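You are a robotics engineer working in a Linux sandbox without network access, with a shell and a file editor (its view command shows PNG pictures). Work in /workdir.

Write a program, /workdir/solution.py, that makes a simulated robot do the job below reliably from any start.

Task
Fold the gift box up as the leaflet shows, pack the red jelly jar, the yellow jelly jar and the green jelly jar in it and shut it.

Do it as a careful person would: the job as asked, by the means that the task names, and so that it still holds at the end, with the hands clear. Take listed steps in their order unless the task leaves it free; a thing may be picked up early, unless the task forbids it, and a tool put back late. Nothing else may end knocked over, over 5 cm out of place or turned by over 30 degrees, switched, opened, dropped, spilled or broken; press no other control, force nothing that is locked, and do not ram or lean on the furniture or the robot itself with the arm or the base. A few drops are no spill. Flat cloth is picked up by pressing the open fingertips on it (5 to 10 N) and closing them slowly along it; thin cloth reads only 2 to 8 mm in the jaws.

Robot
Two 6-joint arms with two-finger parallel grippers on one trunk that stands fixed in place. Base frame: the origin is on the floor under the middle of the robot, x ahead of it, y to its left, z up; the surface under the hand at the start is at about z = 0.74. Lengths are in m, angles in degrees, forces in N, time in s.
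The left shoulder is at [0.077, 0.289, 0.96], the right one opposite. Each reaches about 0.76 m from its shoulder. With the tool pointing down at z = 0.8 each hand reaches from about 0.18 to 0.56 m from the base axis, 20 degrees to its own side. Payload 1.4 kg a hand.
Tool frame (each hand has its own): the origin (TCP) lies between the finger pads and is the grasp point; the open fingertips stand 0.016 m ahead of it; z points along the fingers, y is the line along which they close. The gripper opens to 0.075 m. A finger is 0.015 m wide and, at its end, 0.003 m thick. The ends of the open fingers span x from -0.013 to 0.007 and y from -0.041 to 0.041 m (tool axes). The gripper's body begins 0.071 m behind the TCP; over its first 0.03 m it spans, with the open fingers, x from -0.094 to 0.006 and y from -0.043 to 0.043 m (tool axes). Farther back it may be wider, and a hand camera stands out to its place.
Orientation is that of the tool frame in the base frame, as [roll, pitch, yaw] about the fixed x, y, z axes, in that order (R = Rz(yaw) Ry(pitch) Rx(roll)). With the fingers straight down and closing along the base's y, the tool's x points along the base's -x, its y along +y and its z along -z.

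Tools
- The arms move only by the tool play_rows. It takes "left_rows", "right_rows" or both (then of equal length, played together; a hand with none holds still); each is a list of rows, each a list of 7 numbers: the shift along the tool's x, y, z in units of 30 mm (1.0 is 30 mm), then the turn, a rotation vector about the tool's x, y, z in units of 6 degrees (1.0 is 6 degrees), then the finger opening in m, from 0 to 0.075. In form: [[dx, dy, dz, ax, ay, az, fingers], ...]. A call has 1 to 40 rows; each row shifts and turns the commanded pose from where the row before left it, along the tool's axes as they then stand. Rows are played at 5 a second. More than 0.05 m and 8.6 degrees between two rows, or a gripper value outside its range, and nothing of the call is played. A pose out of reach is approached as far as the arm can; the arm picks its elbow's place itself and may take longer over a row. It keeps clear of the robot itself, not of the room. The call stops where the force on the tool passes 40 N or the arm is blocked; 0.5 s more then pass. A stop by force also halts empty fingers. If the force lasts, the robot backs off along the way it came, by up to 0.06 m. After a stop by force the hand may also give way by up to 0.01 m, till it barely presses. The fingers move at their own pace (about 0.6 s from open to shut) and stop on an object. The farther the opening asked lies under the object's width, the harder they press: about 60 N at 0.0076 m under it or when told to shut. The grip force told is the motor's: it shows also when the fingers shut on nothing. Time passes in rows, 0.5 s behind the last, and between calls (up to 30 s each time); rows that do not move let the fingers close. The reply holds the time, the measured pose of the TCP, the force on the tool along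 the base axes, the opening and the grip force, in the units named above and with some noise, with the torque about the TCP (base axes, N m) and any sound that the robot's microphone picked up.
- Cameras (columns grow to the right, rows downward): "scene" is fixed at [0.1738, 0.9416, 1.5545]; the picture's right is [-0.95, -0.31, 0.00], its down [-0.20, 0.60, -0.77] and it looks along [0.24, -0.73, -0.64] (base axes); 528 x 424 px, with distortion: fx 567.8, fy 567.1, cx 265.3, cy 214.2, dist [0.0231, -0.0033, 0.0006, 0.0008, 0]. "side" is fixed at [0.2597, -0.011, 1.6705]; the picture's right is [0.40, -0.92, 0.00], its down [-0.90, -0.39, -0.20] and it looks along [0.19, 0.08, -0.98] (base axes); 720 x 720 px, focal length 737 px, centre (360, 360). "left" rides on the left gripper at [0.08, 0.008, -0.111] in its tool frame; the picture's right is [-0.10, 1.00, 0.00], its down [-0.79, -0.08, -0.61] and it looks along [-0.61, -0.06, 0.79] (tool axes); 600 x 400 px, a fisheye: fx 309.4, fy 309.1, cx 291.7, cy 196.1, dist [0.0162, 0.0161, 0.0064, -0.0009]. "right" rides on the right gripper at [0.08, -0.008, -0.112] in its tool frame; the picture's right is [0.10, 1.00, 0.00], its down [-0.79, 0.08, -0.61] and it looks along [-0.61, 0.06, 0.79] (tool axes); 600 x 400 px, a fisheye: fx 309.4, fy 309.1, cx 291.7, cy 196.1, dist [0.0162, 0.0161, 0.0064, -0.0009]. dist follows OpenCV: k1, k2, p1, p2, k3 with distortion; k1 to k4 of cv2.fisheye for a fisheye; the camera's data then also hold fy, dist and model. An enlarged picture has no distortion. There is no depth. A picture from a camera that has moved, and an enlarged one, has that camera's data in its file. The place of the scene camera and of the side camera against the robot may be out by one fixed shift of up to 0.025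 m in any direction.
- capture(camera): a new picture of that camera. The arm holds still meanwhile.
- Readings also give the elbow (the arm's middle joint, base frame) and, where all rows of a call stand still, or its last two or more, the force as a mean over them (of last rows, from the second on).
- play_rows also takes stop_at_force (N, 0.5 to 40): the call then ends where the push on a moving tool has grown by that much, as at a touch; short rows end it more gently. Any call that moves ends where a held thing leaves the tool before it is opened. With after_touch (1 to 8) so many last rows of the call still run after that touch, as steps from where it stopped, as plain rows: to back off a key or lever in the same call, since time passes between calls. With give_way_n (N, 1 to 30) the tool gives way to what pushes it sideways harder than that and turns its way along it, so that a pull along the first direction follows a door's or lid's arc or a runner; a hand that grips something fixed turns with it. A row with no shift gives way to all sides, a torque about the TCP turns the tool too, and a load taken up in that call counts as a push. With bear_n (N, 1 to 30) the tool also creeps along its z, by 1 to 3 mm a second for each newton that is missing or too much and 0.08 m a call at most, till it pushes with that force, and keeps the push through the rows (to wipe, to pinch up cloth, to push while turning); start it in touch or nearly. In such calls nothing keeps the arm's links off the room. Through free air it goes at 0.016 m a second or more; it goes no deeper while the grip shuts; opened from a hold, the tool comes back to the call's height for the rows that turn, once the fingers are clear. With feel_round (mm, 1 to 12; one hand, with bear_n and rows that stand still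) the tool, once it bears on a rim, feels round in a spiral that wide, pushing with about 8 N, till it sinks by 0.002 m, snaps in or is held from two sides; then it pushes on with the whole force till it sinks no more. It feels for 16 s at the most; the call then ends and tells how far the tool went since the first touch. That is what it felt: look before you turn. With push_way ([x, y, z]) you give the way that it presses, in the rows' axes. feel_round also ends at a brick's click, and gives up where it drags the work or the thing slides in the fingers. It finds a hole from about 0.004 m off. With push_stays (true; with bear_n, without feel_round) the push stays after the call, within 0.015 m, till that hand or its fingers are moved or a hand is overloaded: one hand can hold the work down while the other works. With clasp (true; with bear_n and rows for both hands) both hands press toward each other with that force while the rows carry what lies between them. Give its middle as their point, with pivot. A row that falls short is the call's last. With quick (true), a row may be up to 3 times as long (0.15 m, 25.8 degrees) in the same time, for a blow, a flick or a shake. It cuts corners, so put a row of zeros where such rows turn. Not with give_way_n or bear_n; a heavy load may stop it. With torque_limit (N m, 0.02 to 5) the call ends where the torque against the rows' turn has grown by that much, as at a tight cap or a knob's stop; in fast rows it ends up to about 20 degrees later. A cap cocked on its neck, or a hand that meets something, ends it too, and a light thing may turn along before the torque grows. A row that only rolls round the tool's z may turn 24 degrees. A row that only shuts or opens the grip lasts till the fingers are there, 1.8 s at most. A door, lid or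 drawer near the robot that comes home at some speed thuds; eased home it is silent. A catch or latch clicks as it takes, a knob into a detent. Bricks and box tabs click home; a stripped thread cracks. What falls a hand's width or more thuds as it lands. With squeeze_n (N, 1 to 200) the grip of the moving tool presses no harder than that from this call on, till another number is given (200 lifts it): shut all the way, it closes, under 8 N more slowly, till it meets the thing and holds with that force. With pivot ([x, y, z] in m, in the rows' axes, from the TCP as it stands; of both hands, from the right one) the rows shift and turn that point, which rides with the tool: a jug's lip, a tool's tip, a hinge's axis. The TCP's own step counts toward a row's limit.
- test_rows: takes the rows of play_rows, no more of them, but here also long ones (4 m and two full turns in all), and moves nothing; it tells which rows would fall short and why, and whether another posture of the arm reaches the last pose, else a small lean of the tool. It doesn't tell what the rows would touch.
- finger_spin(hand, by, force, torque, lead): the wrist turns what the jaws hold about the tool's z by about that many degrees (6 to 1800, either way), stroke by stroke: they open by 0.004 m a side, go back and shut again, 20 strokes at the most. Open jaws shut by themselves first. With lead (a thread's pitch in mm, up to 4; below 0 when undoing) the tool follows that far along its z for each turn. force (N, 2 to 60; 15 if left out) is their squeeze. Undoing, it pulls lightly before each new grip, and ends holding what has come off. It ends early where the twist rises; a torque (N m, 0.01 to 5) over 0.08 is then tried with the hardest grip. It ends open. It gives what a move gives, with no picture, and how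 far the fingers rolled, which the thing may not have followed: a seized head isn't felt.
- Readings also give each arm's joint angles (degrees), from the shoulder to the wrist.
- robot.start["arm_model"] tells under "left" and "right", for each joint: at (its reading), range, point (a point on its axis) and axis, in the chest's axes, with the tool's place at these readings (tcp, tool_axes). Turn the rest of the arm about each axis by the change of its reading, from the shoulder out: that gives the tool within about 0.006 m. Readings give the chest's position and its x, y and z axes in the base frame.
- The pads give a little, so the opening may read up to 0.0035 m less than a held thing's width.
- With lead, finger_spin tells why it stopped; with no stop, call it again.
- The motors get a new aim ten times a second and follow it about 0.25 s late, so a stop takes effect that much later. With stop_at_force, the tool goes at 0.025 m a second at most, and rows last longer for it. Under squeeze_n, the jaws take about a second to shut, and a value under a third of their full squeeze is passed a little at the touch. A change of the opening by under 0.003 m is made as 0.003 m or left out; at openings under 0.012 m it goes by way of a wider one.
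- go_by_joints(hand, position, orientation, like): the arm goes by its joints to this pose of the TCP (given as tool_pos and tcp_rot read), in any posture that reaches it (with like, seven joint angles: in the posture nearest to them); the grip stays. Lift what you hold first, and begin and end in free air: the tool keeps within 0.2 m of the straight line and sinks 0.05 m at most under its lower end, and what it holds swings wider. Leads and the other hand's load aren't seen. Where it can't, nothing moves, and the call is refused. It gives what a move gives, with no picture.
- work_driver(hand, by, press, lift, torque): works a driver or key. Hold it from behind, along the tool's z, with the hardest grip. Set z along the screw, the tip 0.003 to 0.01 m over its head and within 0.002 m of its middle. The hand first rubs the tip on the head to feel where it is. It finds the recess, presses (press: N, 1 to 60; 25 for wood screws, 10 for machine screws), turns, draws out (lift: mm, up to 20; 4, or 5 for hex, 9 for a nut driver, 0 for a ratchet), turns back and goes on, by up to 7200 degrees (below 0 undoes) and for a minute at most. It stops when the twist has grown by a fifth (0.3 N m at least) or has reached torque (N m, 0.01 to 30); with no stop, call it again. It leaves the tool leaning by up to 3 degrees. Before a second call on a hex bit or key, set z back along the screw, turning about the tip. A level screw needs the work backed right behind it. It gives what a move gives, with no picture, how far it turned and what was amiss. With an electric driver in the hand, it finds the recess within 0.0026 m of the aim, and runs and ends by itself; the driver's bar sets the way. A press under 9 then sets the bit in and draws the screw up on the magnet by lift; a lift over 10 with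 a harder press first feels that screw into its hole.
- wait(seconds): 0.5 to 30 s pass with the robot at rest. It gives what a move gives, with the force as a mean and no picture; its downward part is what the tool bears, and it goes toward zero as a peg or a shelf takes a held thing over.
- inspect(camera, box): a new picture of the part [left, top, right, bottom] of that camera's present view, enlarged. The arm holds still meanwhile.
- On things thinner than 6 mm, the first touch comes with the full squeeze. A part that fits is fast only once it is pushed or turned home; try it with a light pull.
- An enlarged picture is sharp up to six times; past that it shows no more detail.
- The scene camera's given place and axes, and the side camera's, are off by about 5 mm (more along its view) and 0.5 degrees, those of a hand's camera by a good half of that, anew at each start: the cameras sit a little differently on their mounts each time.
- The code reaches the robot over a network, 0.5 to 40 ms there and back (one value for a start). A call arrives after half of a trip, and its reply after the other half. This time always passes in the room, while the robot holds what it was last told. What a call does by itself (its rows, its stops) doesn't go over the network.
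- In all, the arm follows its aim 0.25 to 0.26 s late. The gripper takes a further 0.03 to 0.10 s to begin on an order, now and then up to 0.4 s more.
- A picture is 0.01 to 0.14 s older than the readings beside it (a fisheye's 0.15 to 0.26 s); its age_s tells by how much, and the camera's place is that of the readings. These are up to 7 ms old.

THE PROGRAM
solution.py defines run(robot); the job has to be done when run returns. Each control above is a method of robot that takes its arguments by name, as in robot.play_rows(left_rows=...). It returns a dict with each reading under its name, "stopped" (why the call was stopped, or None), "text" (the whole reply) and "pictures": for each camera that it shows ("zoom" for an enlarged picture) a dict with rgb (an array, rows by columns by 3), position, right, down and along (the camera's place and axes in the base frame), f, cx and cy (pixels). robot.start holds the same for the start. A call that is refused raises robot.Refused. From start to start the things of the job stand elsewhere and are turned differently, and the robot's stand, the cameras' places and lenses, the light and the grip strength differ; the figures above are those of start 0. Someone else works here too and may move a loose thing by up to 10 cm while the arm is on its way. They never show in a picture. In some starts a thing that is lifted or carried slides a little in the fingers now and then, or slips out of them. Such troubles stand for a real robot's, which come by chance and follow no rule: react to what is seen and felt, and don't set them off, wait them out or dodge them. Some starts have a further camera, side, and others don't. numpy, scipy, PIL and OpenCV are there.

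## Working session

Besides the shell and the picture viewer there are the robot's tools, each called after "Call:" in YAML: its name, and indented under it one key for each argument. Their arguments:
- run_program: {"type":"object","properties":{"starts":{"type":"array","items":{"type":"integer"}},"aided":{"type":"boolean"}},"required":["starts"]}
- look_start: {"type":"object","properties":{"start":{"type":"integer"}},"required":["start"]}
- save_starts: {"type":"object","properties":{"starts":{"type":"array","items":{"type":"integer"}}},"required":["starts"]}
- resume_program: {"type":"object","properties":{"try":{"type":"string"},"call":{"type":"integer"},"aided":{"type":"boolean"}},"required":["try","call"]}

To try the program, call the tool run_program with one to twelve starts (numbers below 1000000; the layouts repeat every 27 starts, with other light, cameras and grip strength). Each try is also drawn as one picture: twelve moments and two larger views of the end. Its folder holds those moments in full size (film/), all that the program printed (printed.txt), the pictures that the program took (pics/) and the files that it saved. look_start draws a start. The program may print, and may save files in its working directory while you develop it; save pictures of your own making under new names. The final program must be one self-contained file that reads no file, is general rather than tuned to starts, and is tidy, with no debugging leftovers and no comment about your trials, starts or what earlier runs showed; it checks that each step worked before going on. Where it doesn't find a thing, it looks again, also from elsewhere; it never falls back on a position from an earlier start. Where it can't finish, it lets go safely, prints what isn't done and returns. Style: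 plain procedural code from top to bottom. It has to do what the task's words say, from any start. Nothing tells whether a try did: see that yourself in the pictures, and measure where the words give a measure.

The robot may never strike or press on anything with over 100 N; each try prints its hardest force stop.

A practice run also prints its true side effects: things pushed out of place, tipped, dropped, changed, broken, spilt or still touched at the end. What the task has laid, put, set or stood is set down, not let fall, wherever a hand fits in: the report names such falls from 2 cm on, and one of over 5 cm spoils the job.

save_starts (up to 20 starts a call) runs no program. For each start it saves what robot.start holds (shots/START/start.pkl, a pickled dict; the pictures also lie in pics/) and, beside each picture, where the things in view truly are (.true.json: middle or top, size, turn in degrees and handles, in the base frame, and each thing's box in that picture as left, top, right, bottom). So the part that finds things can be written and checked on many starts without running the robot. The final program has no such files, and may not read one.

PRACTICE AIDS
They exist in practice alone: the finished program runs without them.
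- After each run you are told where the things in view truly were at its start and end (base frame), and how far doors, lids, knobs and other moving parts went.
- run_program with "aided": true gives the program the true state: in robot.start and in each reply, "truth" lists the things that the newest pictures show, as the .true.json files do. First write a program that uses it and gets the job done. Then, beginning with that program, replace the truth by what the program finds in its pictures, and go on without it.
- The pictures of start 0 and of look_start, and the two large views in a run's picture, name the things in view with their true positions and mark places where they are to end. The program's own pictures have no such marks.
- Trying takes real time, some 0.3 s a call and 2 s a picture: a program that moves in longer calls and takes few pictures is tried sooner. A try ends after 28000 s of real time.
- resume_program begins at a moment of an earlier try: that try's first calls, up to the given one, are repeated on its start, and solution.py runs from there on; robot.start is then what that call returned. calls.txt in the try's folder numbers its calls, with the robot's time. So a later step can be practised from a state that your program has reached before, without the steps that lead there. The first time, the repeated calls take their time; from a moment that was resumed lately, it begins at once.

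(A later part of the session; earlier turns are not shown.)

```bash
cd /workdir && cat src/a_head.py src/b_arm.py
```

```text
"""Fold the gift box, pack the three jelly jars and shut it."""
import re
from itertools import islice
from types import SimpleNamespace

import cv2
import numpy as np
from scipy.optimize import least_squares
from scipy.spatial.distance import cdist
from scipy.spatial.transform import Rotation

HANDS = ("left", "right")
SIDE = {"left": 1, "right": -1}
OTHER = {"left": "right", "right": "left"}
END = {"left": -1, "right": 1}
MARK = {"left": "-", "right": "+"}
COLOURS = ("red", "yellow", "green")
TABLE = 0.74
UP = np.array([0, 0, 1.0])
DOWN = np.diag([-1, 1, -1.0])
TCP = np.zeros(3)
TIP = np.array([0, 0, 0.015])
WIDE = 0.075
SETTLE = 5

S = SimpleNamespace()


class Trouble(Exception):
    """A step cannot be done."""


def turn(axis, degrees):
    """Rotation matrix about an axis."""
    x, y, z = np.asarray(axis, float) / np.linalg.norm(axis)
    K = np.array([[0, -z, y], [z, 0, -x], [-y, x, 0]])
    a = np.radians(degrees)
    return np.eye(3) + np.sin(a) * K + (1 - np.cos(a)) * K @ K


def rotvec(R):
    return Rotation.from_matrix(R).as_rotvec()


def rotmat(v):
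    return Rotation.from_rotvec(v).as_matrix()


def lean(toward, tilt, spin=0):
    """Tool axes: pointing down with its back at the bearing spin, the tip then swung toward a bearing."""
    a = np.radians(toward)
    return turn([np.sin(a), -np.cos(a), 0], tilt) @ turn(UP, spin) @ DOWN


def bearing(way):
    return np.degrees(np.arctan2(way[1], way[0]))


def apart(a, b):
    return np.linalg.norm(a[:2] - b[:2])


def wrap(degrees):
    return (degrees + 180) % 360 - 180


# ---------------------------------------------------------------- the arms
LIVE = [0, 1, 3, 4, 5, 6]
MOTOR_GIVE = 1 / np.array([360, 380, 330, 16, 15, 14.0])
GEAR_GIVE = 1 / np.array([1400, 1400, 1400, 130, 130, 130.0])
FRICTION_LAG = np.radians([0.17, 0.19, 0.34, 0.55, 0.4, 0.5])
LEAST_BEND = np.radians(30)
LENS = np.array([0.08, 0, -0.111])
BULK = np.array([LENS, [-0.097, 0, -0.08], [0, 0, -0.2]])


def make_arm(start, hand):
    m = start["arm_model"][hand]
    C, origin = np.array(start["chest axes"]).T, np.array(start["chest position"])
    axis = np.array(m["axis"])[LIVE] @ C.T
    axis /= np.linalg.norm(axis, axis=1)[:, None]
    U, _, V = np.linalg.svd(C @ np.array(m["tool_axes"]).T)
    K = np.array([np.cross(np.eye(3), a) for a in axis])
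    return SimpleNamespace(
        at=np.radians(m["at"])[LIVE], range=np.radians(m["range"])[LIVE] + [0.03, -0.03], axis=axis, K=K, KK=K @ K,
        point=np.array(m["point"])[LIVE] @ C.T + origin, tcp=C @ m["tcp"] + origin, R=U @ V,
        offset=np.zeros(6), shift=np.zeros(3), mount=np.zeros(6), sag=np.zeros(6), slide=np.zeros(6), sure=False)


def forward(arm, q):
    """Tool place, tool axes, joint points and joint axes at the joint angles q."""
    d = (q - arm.at)[:, None, None]
    steps = np.eye(3) + np.sin(d) * arm.K + (1 - np.cos(d)) * arm.KK
    R, t = np.eye(3), np.zeros(3)
    points, axes = np.empty((6, 3)), np.empty((6, 3))
    for i, Q in enumerate(steps):
        points[i], axes[i] = R @ arm.point[i] + t, R @ arm.axis[i]
        R = R @ Q
        t = points[i] - R @ arm.point[i]
    return R @ arm.tcp + t, R @ arm.R, points, axes


def jacobian(p, points, axes):
    return np.vstack([np.cross(axes, p - points).T, axes.T])


def inverse(arm, p, R, q, offset=0):
    """Joint angles for a tool pose, from the guess q, and how far they miss it."""
    for _ in range(40):
        p1, R1, points, axes = forward(arm, q + offset)
        error = np.r_[p - p1, 0.2 * rotvec(R @ R1.T)]
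        if np.linalg.norm(error) < 2e-5:
            break
        J = jacobian(p1, points, axes)
        J[3:] *= 0.2
        step = np.linalg.solve(J.T @ J + 1e-5 * np.eye(6), J.T @ error)
        q = np.clip(q + step * min(1, 0.4 / np.abs(step).max()), *arm.range.T)
    return q, np.linalg.norm(error)


def read_pose(hand):
    r = S.reading
    return np.array(r[hand + "_tool_pos"]), Rotation.from_euler("xyz", r[hand + "_tcp_rot"], degrees=True).as_matrix()


def read_joints(hand):
    return inverse(S.arm[hand], *read_pose(hand), np.radians(S.reading[hand + "_joint angles"])[LIVE])[0]


def link_angles(hand):
    """The joint angles behind the gears, which give way under a load."""
    q = read_joints(hand)
    return q + (q - S.arm[hand].goal[:6]) / MOTOR_GIVE * GEAR_GIVE


def where(hand, point=TIP):
    """Calibrated place of a point of the tool, and the tool's axes."""
    arm = S.arm[hand]
    p, R = forward(arm, link_angles(hand) + arm.offset)[:2]
    return p + arm.shift + R @ point, R


def force(hand):
    return np.array(S.reading[hand + "_ft_force"])


def opening(hand):
    return S.reading[hand + "_opening"]


def solve(arm, place, R, point):
    """Joint angles that put a point of the tool at a place, or None."""
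    for guess in (arm.goal[:6], arm.at):
        q, miss = inverse(arm, place - R @ point - arm.shift, R, guess, arm.offset)
        if miss < 0.001:
            return q


def loaded(arm, q, place, push, gap):
    """The waypoint (six joints and the gap) beyond q at which the soft joints give a push at a place."""
    _, _, points, axes = forward(arm, q + arm.offset)
    torque = np.cross(axes, place - arm.shift - points) @ push
    return np.r_[np.clip(q + torque * (MOTOR_GIVE + GEAR_GIVE), *arm.range.T), gap]


def aim(hand, place, R, gap=0.0, push=(0, 0, 0), point=TIP):
    """Waypoint at which a point of the tool lies at place and pushes with push."""
    q = solve(S.arm[hand], place, R, point)
    if q is None:
        raise Trouble("the %s hand cannot reach %s" % (hand, np.round(place, 3)))
    return loaded(S.arm[hand], q, place, push, gap)


def via(hand, place, R, gap=0.0, push=(0, 0, 0), point=TIP):
    """Like aim, but the tool turns as much as it must to reach the place with the elbow bent."""
    def misfit(q):
        p, Q = forward(arm, q + arm.offset)[:2]
        return np.r_[p + arm.shift + Q @ point - place, 0.02 * rotvec(Q @ R.T)]

    arm = S.arm[hand]
    q = solve(arm, place, R, point)
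    if q is None or q[2] < LEAST_BEND:
        low, high = (arm.range + [0.05, -0.05]).T
        low[2] = LEAST_BEND
        q = least_squares(misfit, np.clip(arm.goal[:6], low, high), bounds=(low, high)).x
    return loaded(arm, q, place, push, gap)


def reaches(hand, place, R, point=TIP):
    """Whether a pose is reached with some room left in every joint and the hand clear of the trunk."""
    arm = S.arm[hand]
    q = solve(arm, place, R, point)
    return (q is not None and min((q - arm.range[:, 0]).min(), (arm.range[:, 1] - q).min()) > 0.06
            and q[2] > LEAST_BEND and (place + (BULK - point) @ R.T)[:, 0].min() > 0.195)


def goal_pose(hand, point=TIP):
    """Where the last waypoint puts a point of the tool if nothing pushes on it."""
    arm = S.arm[hand]
    p, R = forward(arm, arm.goal[:6] + arm.offset)[:2]
    return p + arm.shift + R @ point, R


def take_reading_as_goal(hand):
    arm = S.arm[hand]
    arm.sent = read_pose(hand)
    arm.goal = np.r_[read_joints(hand), arm.goal[6]]


def subdivide(paths, step):
    """The waypoints of all rows along the hands' paths, step metres apart at most."""
    count = max(len(p) for p in paths.values())
    paths = {h: [S.arm[h].goal, *p, *[p[-1]] * (count - len(p))] for h, p in paths.items()}
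    fine = {h: [] for h in paths}
    for i in range(count):
        rows = 1
        for h, p in paths.items():
            poses = [forward(S.arm[h], q)[:2] for q in np.linspace(p[i][:6], p[i + 1][:6], 4)]
            for (p0, R0), (p1, R1) in zip(poses, poses[1:]):
                swing = np.degrees(np.linalg.norm(rotvec(R0.T @ R1)))
                rows = max(rows, 3 * np.linalg.norm(p1 - p0) / step, 3 * swing / min(7.2, 700 * step))
        for h, p in paths.items():
            fine[h] += list(np.linspace(p[i], p[i + 1], int(np.ceil(rows)) + 1)[1:])
    return fine


def send(fine, options):
    """Play one call's rows; gives how many of them are done with. Card that slips from between the fingers is no mishap."""
    before = {h: dict(vars(S.arm[h])) for h in fine}
    try:
        S.reading = S.robot.play_rows(**{h + "_rows": [next_row(S.arm[h], w) for w in p] for h, p in fine.items()},
                                      **options)
    except S.robot.Refused as refusal:
        for h in fine:
            vars(S.arm[h]).update(before[h])
        raise Trouble("a move was refused (%s)" % refusal) from refusal
    text, stop = S.reading["text"], S.reading["stopped"]
    S.clicks += "click" in text
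    if stop or "out of reach" in text:
        for arm in S.arm.values():
            arm.sure = False
        if stop or max(np.linalg.norm(S.arm[h].sent[0] - read_pose(h)[0]) for h in fine) > 0.035:
            for h in fine:
                take_reading_as_goal(h)
            slip = re.search(r"row ([1-9]\d*).*held thing left", text)
            if S.carried or not slip:
                raise Trouble("a move was cut short (%s)" % (stop or "out of reach"))
            return int(slip[1])
    return 40


def play(paths, step=0.03, hold=0, **options):
    """Move one or both hands through lists of waypoints and keep them still for hold rows at the end."""
    fine = {h: p + [p[-1]] * hold for h, p in subdivide(paths, step).items()}
    while all(fine.values()):
        done = send({h: p[:40] for h, p in fine.items()}, options)
        fine = {h: p[done:] for h, p in fine.items()}


def next_row(arm, waypoint):
    """The row that leads to a waypoint, allowing for the sag and the friction of the joints."""
    arm.slide = np.clip(arm.slide + (waypoint - arm.goal)[:6] / np.radians(0.5), -1, 1)
    p, R = forward(arm, waypoint[:6] - arm.sag + arm.slide * FRICTION_LAG)[:2]
    p0, R0 = arm.sent
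    shift, swing = R0.T @ (p - p0), rotvec(R0.T @ R)
    share = 1 / max(1, np.linalg.norm(shift) / 0.049, np.degrees(np.linalg.norm(swing)) / 8.5)
    arm.goal, arm.sent = waypoint, (p0 + share * (p - p0), R0 @ rotmat(share * swing))
    return np.r_[share * shift / 0.03, share * np.degrees(swing) / 6, np.clip(waypoint[6], 0, WIDE)].tolist()


def learn_sag(hand, share=0.7):
    """With the hand at rest in free air: note how far its joints stand off their goal."""
    arm = S.arm[hand]
    if np.linalg.norm(force(hand)) < 10:
        arm.sag = np.clip(arm.sag + share * (read_joints(hand) - arm.goal[:6]), -0.03, 0.03)


def blend(A, B, share):
    return A @ rotmat(rotvec(A.T @ B) * np.clip(share, 0, 1))


def line(hand, place, R=None, gap=None, push=(0, 0, 0), point=TIP, start=None):
    """Waypoints along a straight line from the present goal, or from the pose start."""
    p0, R0 = start or goal_pose(hand, point)
    R = R0 if R is None else R
    gap = S.arm[hand].goal[6] if gap is None else gap
    swing = rotvec(R0.T @ R)
    count = int(max(np.linalg.norm(place - p0) / 0.04, np.linalg.norm(swing) / 0.24)) + 1
    return [aim(hand, p0 + (place - p0) * t, R0 @ rotmat(swing * t), gap, push, point)
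            for t in np.arange(1, count + 1) / count]


def move(hand, place, R=None, gap=None, push=(0, 0, 0), point=TIP, **options):
    play({hand: line(hand, place, R, gap, push, point)}, **options)


def withdraw(hand, distance, aside=0.0):
    """Draw the tool back along its own line."""
    (place, R), gap = goal_pose(hand), S.arm[hand].goal[6]
    play({hand: [via(hand, place - distance / 2 * R[:, 2], R, gap),
                 via(hand, place - distance * R[:, 2] + aside, R, gap)]})


def grip(hand, gap, hold=3, **options):
    play({hand: [np.r_[S.arm[hand].goal[:6], gap]]}, hold=hold, **options)


def finger(R, gap, facing):
    """Tool point at the tip of the finger whose pad faces the given way."""
    return TIP - [0, np.sign(R[:, 1] @ facing) * gap / 2, 0]


def corner(R, way):
    """Tool point of the closed fingertips that leads when they go the given way."""
    return TIP + np.clip(4 * (way @ R), -1, 1) * [0.006, 0.0027, 0]


def aloft(hand, place=None, R=None, gap=None):
    """Waypoint over a place, by default the hand's own, that is higher than the box's open lid."""
    here, axes = goal_pose(hand)
    place = here if place is None else place
    return via(hand, np.r_[place[:2], max(place[2], TABLE + 0.24)], axes if R is None else R,
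               S.arm[hand].goal[6] if gap is None else gap)


def hover(targets, gap=0.0, height=0.06):
    """Bring hands to just over their targets (place, axes, tool point), by way of a point higher up."""
    play({h: [via(h, p + height * UP, R, gap, point=point)] for h, (p, R, point) in targets.items()}, step=0.04)
    play({h: [via(h, p + (height / 2) * UP, R, gap, point=point), aim(h, p + 0.005 * UP, R, gap, point=point)]
          for h, (p, R, point) in targets.items()}, step=0.025, hold=SETTLE)
    for h in targets:
        learn_sag(h)


def land(hand, place, R, point=TIP):
    """Lower a point of the tool until it is felt to touch; gives where it does."""
    gap, free = S.arm[hand].goal[6], force(hand)[2]
    for depth in (0.002, 0.0045, 0.007, 0.01, 0.013, 0.016):
        play({hand: [aim(hand, place - depth * UP, R, gap, point=point)]}, step=0.005)
        touched = where(hand, point)[0]
        short = touched[2] - place[2] + depth
        if short > (0.0012 if force(hand)[2] - free > 2.5 else 0.0035):
            return touched
    raise Trouble("the %s hand finds nothing to press on" % hand)


def park(*hands):
    """Take hands out to the sides; after a stop they end by the joints, so that the commanded pose is known exactly."""
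    places = {h: np.array([0.27, 0.4 * SIDE[h], 0.99]) for h in hands}
    play({h: [via(h, p, DOWN, point=TCP)] for h, p in places.items()}, step=0.04)
    for hand, place in places.items():
        arm = S.arm[hand]
        if not arm.sure:
            q = inverse(arm, place, DOWN, arm.at)[0]
            try:
                S.reading = S.robot.go_by_joints(hand=hand, position=place.tolist(), orientation=[180, 0, 180],
                                                 like=np.insert(np.degrees(q), 2, 0).tolist())
            except S.robot.Refused:
                continue
            arm.goal, arm.sent, arm.sure = np.r_[q, 0.0], (place, DOWN), True


def wake(robot):
    S.robot, S.reading, S.clicks, S.jars, S.carried = robot, robot.start, 0, {}, None
    S.arm = {h: make_arm(robot.start, h) for h in HANDS}
    for h in HANDS:
        S.arm[h].goal = np.r_[np.zeros(6), opening(h)]
        take_reading_as_goal(h)
    park(*HANDS)
```

```bash
cd /workdir && cat src/c_blank.py src/k_slide.py src/l_walls.py
```

```text
# ---------------------------------------------------------------- the blank
# In mm, from the middle of the base: x along the long walls, y toward the lid, z up from the table.
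CARD = 1.6
EAR = [(88.5, 53), (131.4, 53), (135.4, 56.6), (135.4, 91), (110.5, 105.5), (88.5, 107)]
WING = [(82.6, 110.8), (91, 111.8), (99.3, 115.2), (107.6, 120.8), (115.7, 128.4), (124, 139.7),
        (132.4, 152), (132.4, 185.3), (82.6, 203)]
TUCK = [(79.3, 208.7), (79.3, 239), (77.3, 248.5), (73, 254), (66.7, 258.3), (58, 260.2)]


def make_panels():
    """For each panel: its parent, a point and the axis of its crease, and its outline."""
    panels = {
        "base": (None, None, None, [(-90.8, -51), (90.8, -51), (90.8, 51), (-90.8, 51)]),
        "front": ("base", (0, -51), (-1, 0), [(-88.8, -108.3), (88.8, -108.3), (88.8, -51), (-88.8, -51)]),
        "back": ("base", (0, 51), (1, 0), [(-88.8, 51), (88.8, 51), (88.8, 109.1), (-88.8, 109.1)]),
        "lid": ("back", (0, 109.1), (1, 0), [(-83, 109.1), (83, 109.1), (83, 208.7), (-83, 208.7)]),
        "tuck": ("lid", (0, 208.7), (1, 0), TUCK + [(-x, y) for x, y in TUCK[::-1]]),
    }
    for s, end in ((1, "+"), (-1, "-")):
        for name, parent, crease, outline in (
                ("front ear", "front", 88.5, [(x, -y) for x, y in EAR]),
                ("back ear", "back", 88.5, EAR),
                ("wing", "lid", 82.6, WING),
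                ("outer", "base", 90.8, [(90.8, -51.8), (148.8, -51.8), (148.8, 51.8), (90.8, 51.8)]),
                ("top", "outer" + end, 148.8, [(148.8, -48.6), (153.7, -48.4), (153.7, 48.4), (148.8, 48.6)]),
                ("inner", "top" + end, 153.7, [(153.7, -48.4), (210.3, -45.5), (210.3, 45.5), (153.7, 48.4)])):
            panels[name + end] = (parent, (s * crease, 0), (0, -s), [(s * x, y) for x, y in outline])
    return panels


PANELS = make_panels()


def panel_frames(angles):
    """For each panel (R, t): where a point (x, y, height over the card's middle) of the flat blank goes."""
    frames = {"base": (np.eye(3), np.array([0, 0, CARD / 2]))}
    for name, (parent, point, axis, _) in PANELS.items():
        if parent:
            R, t = frames[parent]
            p = np.array([*point, 0.0])
            turned = R @ turn([*axis, 0], angles.get(name, 0))
            frames[name] = turned, t + (R - turned) @ p
    return frames


def box_axes():
    return turn(UP, S.yaw)


def on_box(x, y, z=0.0):
    """A point of the box (mm) in the robot's frame (m)."""
    return np.array([*S.centre, TABLE]) + box_axes() @ [x, y, z] / 1000


def in_box(place):
    return box_axes().T @ (place - [*S.centre, TABLE]) * 1000


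def on_panel(name, point, angles=None):
    """A point of a panel in the robot's frame, and the panel's axes, with some crease angles replaced."""
    R, t = panel_frames({**S.angle, **(angles or {})})[name]
    return on_box(*(R @ point + t)), box_axes() @ R


# ---------------------------------------------------------------- sliding the flat blank over the table
HUB = (0, 45)
TURNING_PLACE = np.array([0.42, 0.085])


def drag_axes(hand, track):
    """Tool axes with which a hand reaches the whole track, its fingertips trailing if they can."""
    back = track[0] - track[-1]
    outward = track.mean(0) - S.arm[hand].point[0]
    for way, tilt in ((back, 8), (outward, 0), (outward, 8), (outward, 15), (outward, 25)):
        R = lean(bearing(way), tilt)
        if all(reaches(hand, p, R) for p in (track[0], track[0] + 0.02 * UP, track[-1], track[-1] - back * 0.1)):
            return R


def drag(tracks):
    """Press closed fingertips on the card and lead them along their tracks."""
    axes = {h: drag_axes(h, t) for h, t in tracks.items()}
    if any(R is None for R in axes.values()):
        raise Trouble("the blank lies out of reach")
    points = {h: corner(axes[h], -UP) for h in tracks}
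    hover({h: (t[0], axes[h], points[h]) for h, t in tracks.items()})
    press, ways, ends, pulls = -10 * UP, {}, {}, {}
    for h, t in tracks.items():
        t = t + land(h, t[0], axes[h], points[h]) - t[0]
        heading = np.gradient(t, axis=0)
        heading /= np.linalg.norm(heading, axis=1)[:, None] + 0.0003
        ways[h] = [aim(h, p, axes[h], 0, press + 5.5 * d, points[h]) for p, d in zip(t, heading)]
        ends[h], pulls[h] = t[-1], press + 5.5 * heading[-1]
    play(ways, step=0.012)
    extra = {h: np.zeros(3) for h in tracks}
    for _ in range(3):
        lag = {h: (ends[h] - where(h, points[h])[0]) * [1, 1, 0] for h in tracks}
        if max(np.linalg.norm(v) for v in lag.values()) < 0.002:
            break
        extra = {h: np.clip(extra[h] + lag[h], -0.015, 0.015) for h in tracks}
        play({h: [via(h, ends[h] + extra[h], axes[h], 0, pulls[h], points[h])] for h in tracks}, step=0.008)
    ends = {h: where(h, points[h])[0] for h in tracks}
    play({h: [via(h, p, axes[h], 0, press, points[h]), via(h, p + 0.006 * UP, axes[h], point=points[h])]
          for h, p in ends.items()}, step=0.012)
    play({h: [via(h, p + 0.07 * UP, axes[h])] for h, p in ends.items()})


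def off_place():
    return np.r_[TURNING_PLACE - on_box(*HUB)[:2], 0]


def shift_blank():
    """One hand draws the blank toward the turning place."""
    start = on_box(0, 0, CARD)
    shift = off_place()
    end = start + shift
    end[0] = max(end[0], min(start[0], TURNING_PLACE[0] - 0.03))
    hand = "left" if start[1] + end[1] > 0 else "right"
    drag({hand: np.linspace(start, end, 8)})
    S.centre = S.centre + (end - start)[:2]
    look(shift=0.05, swing=25)


def off_blank(place):
    """How far a place lies outside the flat blank."""
    spot = tuple(map(float, in_box(place)[:2]))
    return -max(cv2.pointPolygonTest(np.float32(panel[3]), spot, True) for panel in PANELS.values()) / 1000


def on_card(place):
    return all(off_blank(place + 0.014 * way) < 0.003 for way in CIRCLE[::6])


def turn_blank():
    """Both hands, far apart, turn the blank about its hub till the lid lies to the left."""
    hub, swing = on_box(*HUB, CARD), np.clip(wrap(-S.yaw) * 1.15, -46, 46)
    way = turn(UP, -swing / 2)[:, 1]
    radius = next((r for r in (0.135, 0.125, 0.11) if on_card(hub + r * way) and on_card(hub - r * way)), 0.095)
    steps = np.linspace(0, swing, 4 + int(abs(swing) / 8))
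    drag({h: np.array([hub + SIDE[h] * radius * turn(UP, a) @ way for a in steps]) for h in HANDS})
    S.yaw += swing / 1.15
    S.centre = hub[:2] - (box_axes() @ [*HUB, 0])[:2] / 1000
    look(shift=0.04, swing=25)


def blank_near():
    return np.linalg.norm(off_place()) < 0.025


def blank_turned():
    return abs(wrap(S.yaw)) < 5


def blank_placed(within=0.013):
    return np.linalg.norm(off_place()) < within and blank_turned()

# ---------------------------------------------------------------- the front and back walls
FOLDING_PLACE = np.array([0.422, 0.035])
EAR_PLACES = {"left": FOLDING_PLACE, "right": np.array([0.412, 0.085])}
PACKING_PLACE = np.array([0.395, 0.035])


def crimp(hand, panel, x, crease, edge):
    """Start a flap that lies flat: one fingertip presses behind its crease, the other takes its edge and rolls it up."""
    outward, width = box_axes()[:, 1] * np.sign(crease), abs(edge - crease) / 1000
    axis = np.cross(outward, UP)
    flat = lean(0, 0, wrap(2 * bearing(axis)) / 2)
    inner, R = finger(flat, WIDE + 0.002, outward), turn(axis, -np.degrees(CARD / 1000 / WIDE)) @ flat
    place = on_box(x, crease, CARD) - 0.011 * outward
    hover({hand: (place, R, inner)}, WIDE)
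    place = land(hand, place, R, inner)
    play({hand: [aim(hand, place + R @ (TIP - inner), R, WIDE, -14 * UP)]}, step=0.004)
    grip(hand, width + 0.005, hold=5, squeeze_n=30)
    inner = finger(flat, opening(hand) + 0.002, outward)
    place = where(hand, inner)[0]
    play({hand: [aim(hand, place, R, width + 0.005, -21 * UP, inner)]}, step=0.004, hold=1)
    play({hand: [aim(hand, place, turn(axis, a) @ flat, width - 0.003, -21 * UP, inner) for a in np.linspace(0, 35, 8)]},
         hold=5, squeeze_n=10)
    R = turn(axis, 35) @ flat
    play({hand: [via(hand, place + 0.003 * UP, R, width + 0.014, point=inner)]}, step=0.008, hold=3)
    play({hand: [via(hand, place + 0.07 * UP, R, width + 0.014, point=inner)]}, step=0.02)
    look(shift=0.015, folds={panel: (15, 0, 40)})


def hold_down(hand, x, y, R):
    """Press the base on the table with the closed fingertips."""
    point, place = corner(R, -UP), on_box(x, y, CARD)
    hover({hand: (place, R, point)})
    place = land(hand, place, R, point)
    play({hand: [aim(hand, place, R, 0, -16 * UP, point)]}, step=0.008)
    return place, R, point


def lift_off(hand, held, height):
    place, R, point = held
    play({hand: [aim(hand, place + h * UP, R, point=point) for h in (0, height)]}, step=0.012)


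def pushing(hand, R, panel, x, y, angles, newtons=0.0, along=0.0):
    """Waypoint at which the closed fingertips push on the outer face of a panel, and along it toward its crease."""
    place, Q = on_panel(panel, [x, y, -CARD / 2], angles)
    toward_crease = Q @ np.cross([*PANELS[panel][2], 0], UP)
    return aim(hand, place, R, 0, newtons * Q[:, 2] + along * toward_crease, corner(R, Q[:, 2]))


def sweep(hand, R, wall, x, stations, newtons, along=0.0, **options):
    """Push a wall through stations (angle, distance from its crease); newtons is the push 50 mm from the crease."""
    way = np.sign(PANELS[wall][1][1])
    play({hand: [pushing(hand, R, wall, x, way * (51 + r), {wall: a}, newtons * 50 / r, along)
                 for a, r in stations]}, **options)


def get_under(hand, R, x, y):
    """Slide the fingertips over the table under a raised edge."""
    point, outward = corner(R, -UP), np.sign(y)
    hover({hand: (on_box(x, y + 12 * outward), R, point)})
    play({hand: [aim(hand, on_box(x, y + d * outward), R, point=point) for d in (12, -12)]}, step=0.008)


def overbend(hand, R, wall, x):
    """Press a wall far over and keep it there a while, so that it stands upright once it has sprung back."""
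    top = 146 if S.angle[wall] < 55 else 152
    sweep(hand, R, wall, x, [(140, 46)], 2.5, 4, step=0.008)
    sweep(hand, R, wall, x, [(top, 45)], top - 141, 4, step=0.008, hold=50)
    sweep(hand, R, wall, x, [(140, 39), (130, 36), (120, 33)], 2, 3, step=0.01)
    sweep(hand, R, wall, x, [(105, 30), (90, 28), (70, 28)], 0.5, 1, step=0.012)
    withdraw(hand, 0.1)


def raise_back():
    held = hold_down("right", 44, -35, box_axes() @ lean(77, 43, -6))
    R, x, start = box_axes() @ lean(-90, 52), 5, S.angle["back"] - 8
    if start < 6:
        get_under("left", R, x, 260)
    else:
        sweep("left", R, "back", x, [(start, 250), (start, 194)], 0)
    sweep("left", R, "back", x, [(a, 194) for a in (6, *range(15, 130, 10)) if a > start], 2.5, step=0.025)
    sweep("left", R, "back", x, [(115, 194), (105, 194), (95, 192), (90, 170), (87, 130), (85, 90), (83, 55)], 1)
    sweep("left", R, "back", x, [(a, 53) for a in range(85, 125, 10)], 2.5, step=0.012)
    sweep("left", R, "back", x, [(127, 50), (131, 48)], 2.5, 4, step=0.01)
    lift_off("right", held, 0.004)
    withdraw("right", 0.13, -0.1 * box_axes()[:, 1])
    overbend("left", R, "back", x)
    look(shift=0.05, swing=16, folds={"back": (86, 0, 110), "lid": (0, -20, 20), "tuck": (15, 0, 35),
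                                      "back ear+": (0, -36, 12), "back ear-": (0, -36, 12)})


def raise_front():
    round_lid = [via("left", on_box(-155, 130, 230), DOWN), via("left", on_box(-155, -35, 220), lean(0, 10)),
                 via("left", on_box(-50, -15, 95), lean(35, 20, -3))]
    play({"left": round_lid})
    held = hold_down("left", 45, 18, box_axes() @ lean(45, 20, -3))
    R, x = box_axes() @ lean(75, 52, -3), -60
    get_under("right", R, x, -107)
    sweep("right", R, "front", x, [(a, 50) for a in range(25, 135, 10)], 2.5, step=0.012)
    overbend("right", R, "front", x)
    park("right")
    lift_off("left", held, 0.07)
    play({"left": round_lid[::-1]})
    look(shift=0.03, swing=10, folds={"front": (86, 0, 110), "back": (S.angle["back"], 65, 100),
                                      "front ear+": (-6, -48, 12), "front ear-": (-6, -48, 12)})


def stance(hand, toward, tilt, spin):
    """Tool axes relative to the box, given for the left hand and mirrored for the right."""
    if hand == "right":
        toward, spin = 180 - toward, 180 - spin
    return box_axes() @ lean(toward, tilt, spin)


def hold_front(hand):
    """Grip the front wall near the hand's own end, which draws the box to the grip; gives its place and axes on the box."""
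    R = stance(hand, 0, 38, 0)
    place = on_panel("front", [END[hand] * 58, -89, 0])[0]
    play({hand: [aloft(hand, place, R, 0.04)]}, step=0.04)
    hover({hand: (place + 0.03 * UP, R, TIP)}, 0.04, 0.05)
    move(hand, place, step=0.015)
    grip(hand, 0, hold=5, squeeze_n=50)
    if not 0.0005 < opening(hand) < 0.004:
        raise Trouble("the %s hand missed the front wall" % hand)
    _, y, z = in_box(where(hand)[0])
    S.centre = on_box(0, y + 51 + z / np.tan(np.radians(S.angle["front"] + 1)))[:2]
    return in_box(place), box_axes().T @ R


def release_front(hand):
    grip(hand, 0.035)
    move(hand, goal_pose(hand)[0] + 0.05 * UP)
    withdraw(hand, 0.08)


def box_at(place):
    return np.linalg.norm(S.centre - place) < 0.012 and abs(wrap(S.yaw + 90)) < 4


def place_box(place):
    """Take the box by its front wall and stand it on a place, lid away from the robot."""
    spot, axes = hold_front("left")
    start, yaw, swing = S.centre, S.yaw, wrap(-90 - S.yaw)
    way = []
    for t in np.linspace(0, 1, 2 + int(abs(swing) / 12)):
        bow = [0, 0.035 * np.sin(np.pi * t) * abs(swing) / 90]
        S.centre, S.yaw = start + (place - start) * t + bow, yaw + swing * t
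        way.append(aim("left", on_box(*spot) + 0.003 * UP, box_axes() @ axes))
    play({"left": way + [aim("left", on_box(*spot), box_axes() @ axes, push=-2 * UP)]}, step=0.02)
    release_front("left")
    look(shift=0.02, swing=10, folds=nearby("front", "back"))
```

```bash
cd /workdir && cat src/m_sides.py src/n_jars.py src/o_lid.py
```

```text
# ---------------------------------------------------------------- the ears and the side walls
# The way round each upright flap: at its angles, the push, the y of the point pushed and the hand's stance.
FRONT_EAR_WAY = [(0, 1.4, -83, 0, 38, 0), (166, 1.4, -83, 0, 38, 0)]
BACK_EAR_START = [(0, 2.6, 78, -3, 50, 72), (72, 2.2, 73, 14, 65, 82)]
BACK_EAR_WAY = [(30, 1.6, 85, 26, 61, -15), (90, 1.4, 78, 22, 55, -22), (165, 1.4, 71, 38, 41, -26)]
WING_WAY = [(0, 1.8, 172, 10, 56, 0), (45, 1.8, 172, 17, 56, -3), (105, 1.8, 162, 26, 55, -8), (168, 1.8, 162, 30, 55, -10)]
DEEP = 200


def fold_flap(hand, flap, x, way, hold):
    """Push an upright flap round, far past where it is to stay, and let it spring back."""
    out, x, (angles, *columns) = END[hand] * box_axes()[:, 0], END[hand] * x, zip(*way)

    def at(angle, pushed):
        newtons, y, *pose = (np.interp(angle, angles, column) for column in columns)
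        return pushing(hand, stance(hand, *pose), flap, x, y, {flap: angle}, newtons * pushed)

    top, R = angles[-1], stance(hand, *way[0][3:])
    place = on_panel(flap, [x, way[0][2], -20], {flap: min(S.angle[flap], angles[0])})[0]
    play({hand: [via(hand, place + 0.08 * out + 0.07 * UP, R), via(hand, place + 0.04 * out + 0.015 * UP, R)]}, hold=SETTLE)
    learn_sag(hand)
    play({hand: [via(hand, place, R)]}, step=0.02)
    play({hand: [at(a, True) for a in (*range(angles[0], top - 5, 15), top)]}, step=0.011, hold=hold)
    S.angle[flap] = 0.55 * (top - 14)
    play({hand: [at(a, False) for a in np.arange(top - 15, S.angle[flap], -20)]}, step=0.015)
    withdraw(hand, 0.1, 0.03 * out)


def fold_ears(hand):
    """With the other hand holding the box, fold in the ears at this hand's end, the front one last."""
    front, back = "front ear" + MARK[hand], "back ear" + MARK[hand]
    hold_front(OTHER[hand])
    if S.angle[back] < 22:
        fold_flap(hand, back, 123, BACK_EAR_START, 3)
    if S.angle[back] < EAR_IN:
        fold_flap(hand, back, 123, BACK_EAR_WAY, 10)
    fold_flap(hand, front, 120.5, FRONT_EAR_WAY, 10)
    release_front(OTHER[hand])
    look(shift=0.015, folds={front: (88, -46, 115), back: (88, -46, 115), "back": (76, 55, 100),
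                             **nearby("front", "wing" + MARK[hand], by=18)})


def ears_in(hand):
    return min(S.angle["front ear" + MARK[hand]], S.angle["back ear" + MARK[hand]]) > EAR_IN


def straighten_back():
    """Push the back wall upright again from behind the lid's wing."""
    hold_front("right")
    R, start = stance("left", 10, 40, 0), S.angle["back"] - 10

    def at(angle, x=108):
        return via("left", on_panel("back", [-x, 169, -7], {"back": angle})[0], R)

    play({"left": [at(start, 175), at(start)]})
    play({"left": [at(a) for a in np.linspace(start, 97, 5)]}, step=0.01, hold=5)
    play({"left": [at(80), at(70), at(70, 175)]}, step=0.02)
    release_front("right")
    look(shift=0.015, folds={"back": (85, 55, 100), **nearby("front", "lid")})


def roll_side(hand):
    """Raise the outer wall at this hand's end, roll the inner wall over the ears and press its tab home."""
    e, holder, y = END[hand], OTHER[hand], -4
    outer, top, inner = (name + MARK[hand] for name in ("outer", "top", "inner"))
    spot, axes = hold_front(holder)

    def tilted(degrees):
        pivot, Q = np.array([-e * 90.8, 0, 0]), turn([0, -e, 0], degrees)
        return aim(holder, on_box(*(pivot + Q @ (spot - pivot))) + 0.0006 * degrees * UP, box_axes() @ Q @ axes,
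                   push=-2 * UP * (degrees == 0))

    def leaning(degrees):
        return box_axes() @ turn([0, e, 0], degrees) @ lean(90, 35 - 0.3 * degrees, 90)

    def raising(angle):
        return pushing(hand, leaning(50), outer, e * np.interp(angle, [10, 70], reach), y, {outer: angle}, 1)

    def rolling(angle, x):
        R, first = leaning(np.interp(angle, [0, 95], [50, 0])), min(0.8 * angle, 88)
        place, Q = on_panel(inner, [e * x, y, -CARD / 2], {outer: 90, top: first, inner: angle - first})
        gap = np.interp(angle, [10, 75], [0, 1]) * (np.interp(angle, [100, 130], [102, 97]) - e * in_box(place)[0]) / 1000
        return aim(hand, place, R, gap, 2 * Q[:, 2], finger(R, gap + 0.003, e * box_axes()[:, 0]))

    curl = S.angle[top] + S.angle[inner]
    reach, over = (198, 188), [(a, np.interp(a, [70, 170], [188, DEEP])) for a in range(10, 171, 10)]
    if curl > 55:
        reach, over = (138, 141), [(0, 156), (curl, 159), (curl, 174)] + [s for s in over if s[0] > curl]
    R = leaning(50)
    point = corner(R, -UP)
    play({holder: [tilted(3.5)]}, step=0.01)
    hover({hand: (on_box(e * 226, y, 2), R, point)})
    play({hand: [aim(hand, on_box(e * x, y, 4), R, point=point) for x in (226, reach[0])]}, step=0.01)
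    play({hand: [raising(8)], holder: [tilted(0)]}, step=0.01)
    play({hand: [raising(a) for a in (20, 32, 44, 56, 68, 80, 90)]}, step=0.02)
    play({hand: [rolling(*station) for station in over]}, step=0.005, squeeze_n=200)
    hidden = (90, 90, 90) if clinch(hand, leaning(0), e * 88, y) else (50, 0, 110)
    play({hand: [via(hand, on_box(e * 170, -40, 150), stance(hand, 0, 38, 0), 0.03)]})
    release_front(holder)
    look(shift=0.015, folds={outer: (hidden[0], 0, 95), top: hidden, inner: hidden, **nearby("front", "back")})


def clinch(hand, R, x, y):
    """Squeeze a rolled wall together and draw it down; tells whether its tab clicks into the base."""
    clicks = S.clicks
    grip(hand, 0, hold=7, squeeze_n=35)
    grip(hand, 0, squeeze_n=11)
    for newtons, z in ((17, 9), (22, 6)):
        play({hand: [aim(hand, on_box(x, y, z), R, 0, -newtons * UP)]}, step=0.004, hold=2)
        if S.clicks > clicks:
            break
    play({hand: [aim(hand, where(hand)[0], R)]}, step=0.01)
    grip(hand, 0.03, squeeze_n=200)
    withdraw(hand, 0.08)
    return S.clicks > clicks


def side_done(hand):
    return S.angle["outer" + MARK[hand]] > 82 and S.angle["top" + MARK[hand]] + S.angle["inner" + MARK[hand]] > 160


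def lean_lid_back():
    """Bend the lid backward, out of the way of the jars."""
    hold_front("left")
    R = stance("right", 60, 45, 60)

    def at(angle, off=0.0, newtons=0.0):
        place, Q = on_panel("lid", [45, 200, CARD / 2 + off], {"lid": angle})
        return aim("right", place, R, 0, -newtons * Q[:, 2], corner(R, -Q[:, 2]))

    start = max(S.angle["lid"], -5)
    play({"right": [at(start, 40), at(start, 5)]})
    play({"right": [at(a, 0, 1.3) for a in np.linspace(start, -50, 6)]}, step=0.015, hold=10)
    play({"right": [at(-35), at(-15), at(0), at(0, 40)]}, step=0.02)
    release_front("left")
    look(shift=0.015, folds={"lid": (-20, -45, 20), **nearby("tuck")})

# ---------------------------------------------------------------- handling the jars
JAR_GAP = 0.064
PACKING_LEAN = 30
LEANS = (30, 20, 38, 45, 52, 56, 60, 64)
STORE = [np.array([x, y, STANDING]) for x, y in ((0.515, -0.185), (0.592, -0.118), (0.58, -0.185))]


def other_jars(colour):
    return [place for c, place in S.jars.items() if c != colour]


def obstacles(colour):
    """The middles of the other jars, and places that fill the box once its walls stand."""
    filling = [on_box(x, y) for x in range(-72, 73, 24) for y in (-32, 32)] if S.angle["front"] > 45 else []
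    return other_jars(colour) + filling


def jar_point(R):
    """Tool point of a held jar's middle; leaning far, the hand grips higher to keep its camera off the table."""
    tilt = np.degrees(np.arccos(-R[2, 2]))
    return -np.interp(tilt, [56, 64], [0.01, 0.021]) * R[2] + [0, 0, np.interp(tilt, [50, 64], [0, 0.008])]


def at_jar(hand, middle, R, height=0.0, gap=0.0):
    return via(hand, middle + height * UP, R, gap, point=jar_point(R))


def jar_axes(hand, colour, middle, tilt, gap=JAR_GAP):
    """Tool axes with a given lean that reach a jar's place and keep fingers and camera off other things, or None."""
    best, radial = (-np.inf, None), bearing(middle - S.arm[hand].point[0])
    for off in (0, 15, -15, 30, -30, 45, -45, 60, -60, 80, -80):
        R, room = lean(radial + off, tilt, radial + off), 0.01
        lens = middle + R @ (LENS - jar_point(R))
        for other in obstacles(colour):
            ahead, aside, _ = np.abs((other - middle) @ turn(UP, radial + off))
            room = min(room, np.hypot(max(ahead - 0.02, 0), aside - gap / 2 - 0.003) - JAR - 0.006)
            if lens[2] < TABLE + 0.075 and apart(lens, other) < 0.055:
                room = -np.inf
        if room > best[0] + 0.001 and reaches(hand, middle, R, jar_point(R)):
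            best = room, R
    return best[1]


def holds_jar(hand):
    return 0.034 < opening(hand) < 0.047


def hover_over_jar(hand, colour, tilt):
    """Take a last look at a jar from just above; gives the axes to grasp it with, or None if it isn't there."""
    guess, R = S.jars[colour], jar_axes(hand, colour, S.jars[colour], tilt)
    play({hand: [at_jar(hand, guess - 0.04 * R[:, 2], R, height, JAR_GAP) for height in (0.1, -0.058 * R[2, 2])]},
         step=0.04, hold=SETTLE, squeeze_n=200)
    learn_sag(hand)
    seen = spot_jar(wrist_view(hand), colour, guess, 0.04)
    if seen is None:
        find_jar(colour, guess)
        return None
    S.jars[colour] = seen
    return R if apart(seen, guess) < 0.008 else None


def take_jar(hand, colour, R):
    middle = S.jars[colour]
    play({hand: [at_jar(hand, middle, R, height, JAR_GAP) for height in (0.045, 0.02, 0)]}, step=0.015)
    if where(hand, jar_point(R))[0][2] > middle[2] + 0.008:
        raise Trouble("the fingers did not get down round the %s jar" % colour)
    grip(hand, 0, hold=6, squeeze_n=40)
    if not holds_jar(hand):
        raise Trouble("the %s hand missed the %s jar" % (hand, colour))
    S.carried = hand, colour, R
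    play({hand: [at_jar(hand, middle, R, height) for height in (0.03, 0.06)]}, step=0.02)


def set_jar_down(hand, colour, middle, R):
    """Lower the held jar on to a place, let go and rise clear of it."""
    play({hand: [at_jar(hand, middle, R, 0.024)]}, step=0.02, hold=SETTLE)
    if not holds_jar(hand):
        raise Trouble("the %s jar slipped out of the hand" % colour)
    learn_sag(hand)
    play({hand: [at_jar(hand, middle, R, -0.001)]}, step=0.008, hold=1)
    gap = opening(hand) + 0.008
    grip(hand, gap)
    S.carried, S.jars[colour] = None, middle
    play({hand: [at_jar(hand, middle, R, height, gap) for height in (0.035, 0.07)]}, step=0.02)


def at_hand(colour, place):
    return jar_axes("right", colour, place, PACKING_LEAN) is not None


def in_the_way(colour):
    place = S.jars[colour]
    stored = min(apart(place, spot) for spot in STORE)
    return stored > 0.012 and (stored < 0.058 or place[0] < 0.505 or apart(place, TURNING_PLACE) < 0.268
                               or not at_hand(colour, place))


def free_places(hand, colour):
    """Where a hand may stand a jar, the nearest first: in the store, or within reach of the right hand."""
    places = STORE if hand == "right" else np.array([0.5, 0, STANDING]) + grid(0.1, 0.15, 0.025)
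    for place in sorted(places, key=lambda p: apart(p, S.jars[colour])):
        if (off_blank(place) > 0.03 or hand == "left" and on_card(place)) and at_hand(colour, place) \
                and min(apart(place, other) for other in obstacles(colour)) > 0.052:
            yield place


def moves_for(colour):
    """The ways (lean, hand, place) to stand a jar out of the way; the left hand takes only what the right cannot."""
    hand = "right" if apart(S.jars[colour], S.arm["right"].point[0]) < 0.69 or S.jars[colour][1] < 0.05 else "left"
    for tilt in LEANS:
        if jar_axes(hand, colour, S.jars[colour], tilt) is not None:
            yield from ((tilt, hand, place) for place in free_places(hand, colour)
                        if jar_axes(hand, colour, place, tilt, 0.05) is not None)


def next_move():
    """The jar to move next, with lean, hand and place; far jars go first, as the others would be in their way."""
    moves = [(c, *move) for c in filter(in_the_way, COLOURS) for move in islice(moves_for(c), 1)]
    return min(moves, key=lambda move: (-max(move[1], 40), apart(S.jars[move[0]], move[3])), default=None)


def store_jar():
    """Stand one jar where it is clear of the folding."""
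    colour, tilt, hand, place = next_move()
    R = hover_over_jar(hand, colour, tilt)
    if R is not None:
        take_jar(hand, colour, R)
        R = jar_axes(hand, colour, place, tilt, 0.05)
        play({hand: [at_jar(hand, place, R, 0.06)]})
        set_jar_down(hand, colour, place, R)
    if hand == "left":
        park(hand)


def packed(colour):
    x, y, _ = in_box(S.jars[colour])
    return abs(x) < 80 and abs(y) < 42


def free_slot(colour):
    """The leftmost place in the box that has room for a jar, or else the roomiest."""
    slots = [on_box(x, -2, CARD + 21) for x in range(-48, 57, 2)]
    return max(slots, key=lambda slot: min(0.046, *(apart(slot, other) for other in other_jars(colour))))


def pack_jar(colour):
    """Carry a jar in over the box's right end, stand it there and see that it stands."""
    R, gate = stance("right", 0, PACKING_LEAN, 0), on_box(210, -25, 100)
    play({"right": [at_jar("right", gate, R, 0.04, JAR_GAP)]}, step=0.04)
    if not at_hand(colour, S.jars[colour]):
        raise Trouble("the %s jar stands out of reach" % colour)
    axes = hover_over_jar("right", colour, PACKING_LEAN)
    if axes is None:
        return
    slot = free_slot(colour)
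    x = in_box(slot)[0]
    take_jar("right", colour, axes)
    play({"right": [at_jar("right", p, R) for p in (gate, on_box(x + 60, -20, 100), on_box(x, -6, 95))]})
    set_jar_down("right", colour, slot, R)
    play({"right": [at_jar("right", on_box(x + 30, -15, 110), R, 0, JAR_GAP)]}, hold=SETTLE)
    seen = spot_jar(wrist_view("right"), colour, slot, 0.03)
    play({"right": [at_jar("right", gate, R, 0.01, JAR_GAP)]})
    if seen is None:
        find_jar(colour, slot)

# ---------------------------------------------------------------- the lid
def tuck_grip(hand, angles=None):
    """Place and axes at which a hand holds the tuck by its faces, from its own end."""
    e, slant = END[hand], np.radians(28)
    place, Q = on_panel("tuck", [e * 55, 235, 0], angles)
    z, x = Q @ [-e * np.cos(slant), -np.sin(slant), 0], Q @ [e * np.sin(slant), -np.cos(slant), 0]
    return place, np.stack([x, np.cross(z, x), z], 1)


def hold_tuck(hand):
    place, R = tuck_grip(hand)
    play({hand: [via(hand, place - d * R[:, 2], R, 0.04) for d in (0.1, 0.045)]}, hold=SETTLE)
    learn_sag(hand)
    play({hand: [via(hand, place - d * R[:, 2], R, 0.04) for d in (0.02, 0)]}, step=0.015)
    grip(hand, 0, hold=5, squeeze_n=40)
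    if not 0.0005 < opening(hand) < 0.004:
        raise Trouble("the %s hand missed the tuck" % hand)


def release_tuck(hand):
    grip(hand, 0.035)
    withdraw(hand, 0.1)


def fold_wing(hand):
    wing = "wing" + MARK[hand]
    hold_tuck(OTHER[hand])
    fold_flap(hand, wing, 118, WING_WAY, 20)
    release_tuck(OTHER[hand])
    look(shift=0.015, folds={wing: (96, -20, 120), **nearby("lid", "tuck")})


def bend_tuck():
    hold_tuck("right")
    lid, tuck = S.angle["lid"], S.angle["tuck"]

    def at(lid, tuck):
        return via("right", *tuck_grip("right", {"lid": lid, "tuck": tuck}))

    play({"right": [at(lid + (-15 - lid) * t, tuck + (92 - tuck) * t) for t in np.linspace(0, 1, 8)[1:]]},
         step=0.02, hold=3)
    play({"right": [at(-15, a) for a in (75, 60, 45)]}, step=0.02)
    release_tuck("right")
    look(shift=0.015, folds={"tuck": (42, 0, 70), "lid": (-12, -35, 15)})


def fork(tilt, gap, facing):
    """Axes of the right hand astride the lid's top crease, and the lower corner of one fingertip."""
    R = turn(box_axes()[:, 0], tilt) @ stance("right", 0, 28, 0)
    return R, finger(R, gap + 0.001, facing * box_axes()[:, 1]) + corner(R, -UP) * [1, 0, 0]


def on_tuck(lid, tuck, tilt, gap, newtons=0.0, off=(0, 0, 0)):
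    """Waypoint at which the near finger bears on the tuck and pushes it toward the lid's hinge."""
    (R, point), angles = fork(tilt, gap, 1), {"lid": lid, "tuck": tuck}
    place = on_panel("tuck", [40, np.interp(lid, [0, 15], [249.5, 245]), -CARD / 2], angles)[0] + box_axes() @ off
    return via("right", place, R, gap, -newtons * on_panel("lid", TCP, angles)[1][:, 1], point)


def on_lid(lid, tilt, gap, newtons):
    """Waypoint at which the far finger bears on the lid."""
    R, point = fork(tilt, gap, -1)
    place, Q = on_panel("lid", [40, 172, -CARD / 2], {"lid": lid})
    return aim("right", place, R, gap, newtons * Q[:, 2], point)


def shut_lid():
    """Push the tuck down, pinch it under the lid, guide it in behind the front wall and press the lid home."""
    lid, tuck = S.angle["lid"], S.angle["tuck"]
    play({"right": [on_tuck(lid, tuck, 10, 0.07, 0, off)
                    for off in ((0.1, 0.02, 0.05), (0, 0.02, 0.04), (0, 0.012, 0.008))]}, hold=SETTLE, squeeze_n=200)
    learn_sag("right")
    stations = [(8, 56, 5, 0.07, 1), (12, 66, 2, 0.07, 1.5), (15, 78, -1, 0.07, 2), (17, 90, -4, 0.065, 2.5),
                (19, 102, -7, 0.06, 3), (21, 112, -9, 0.055, 3.5), (22, 114, -10, 0.046, 3)]
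    way = [on_tuck(lid, tuck, 10, 0.07), on_tuck(lid + 10, tuck + 5, 8, 0.07, 0.5)]
    play({"right": way + [on_tuck(*s) for s in stations if sum(s[:2]) > lid + tuck + 20]}, step=0.006)
    play({"right": [on_tuck(22, 114, -10, 0.036, 2)]}, step=0.004, hold=4, squeeze_n=8)
    play({"right": [on_tuck(a, 114, a - 32, 0.036) for a in (32, 42, 52, 58, 64)]}, step=0.008, hold=2)
    play({"right": [on_lid(66, 26, 0.04, 1), on_lid(68, 18, 0.046, 2), on_lid(70, 8, 0.056, 2)]}, step=0.005, squeeze_n=200)
    play({"right": [on_lid(a, 0, 0.065, 3) for a in (72, 78, 84, 90)] + [on_lid(90, 0, 0.065, 8)]},
         step=0.006, hold=30)
    move("right", goal_pose("right")[0] + 0.07 * UP)
    look(shift=0.015, folds={"lid": (90, 0, 93), "tuck": (90, 30, 100)})


def lid_shut():
    return S.angle["lid"] > 85
```

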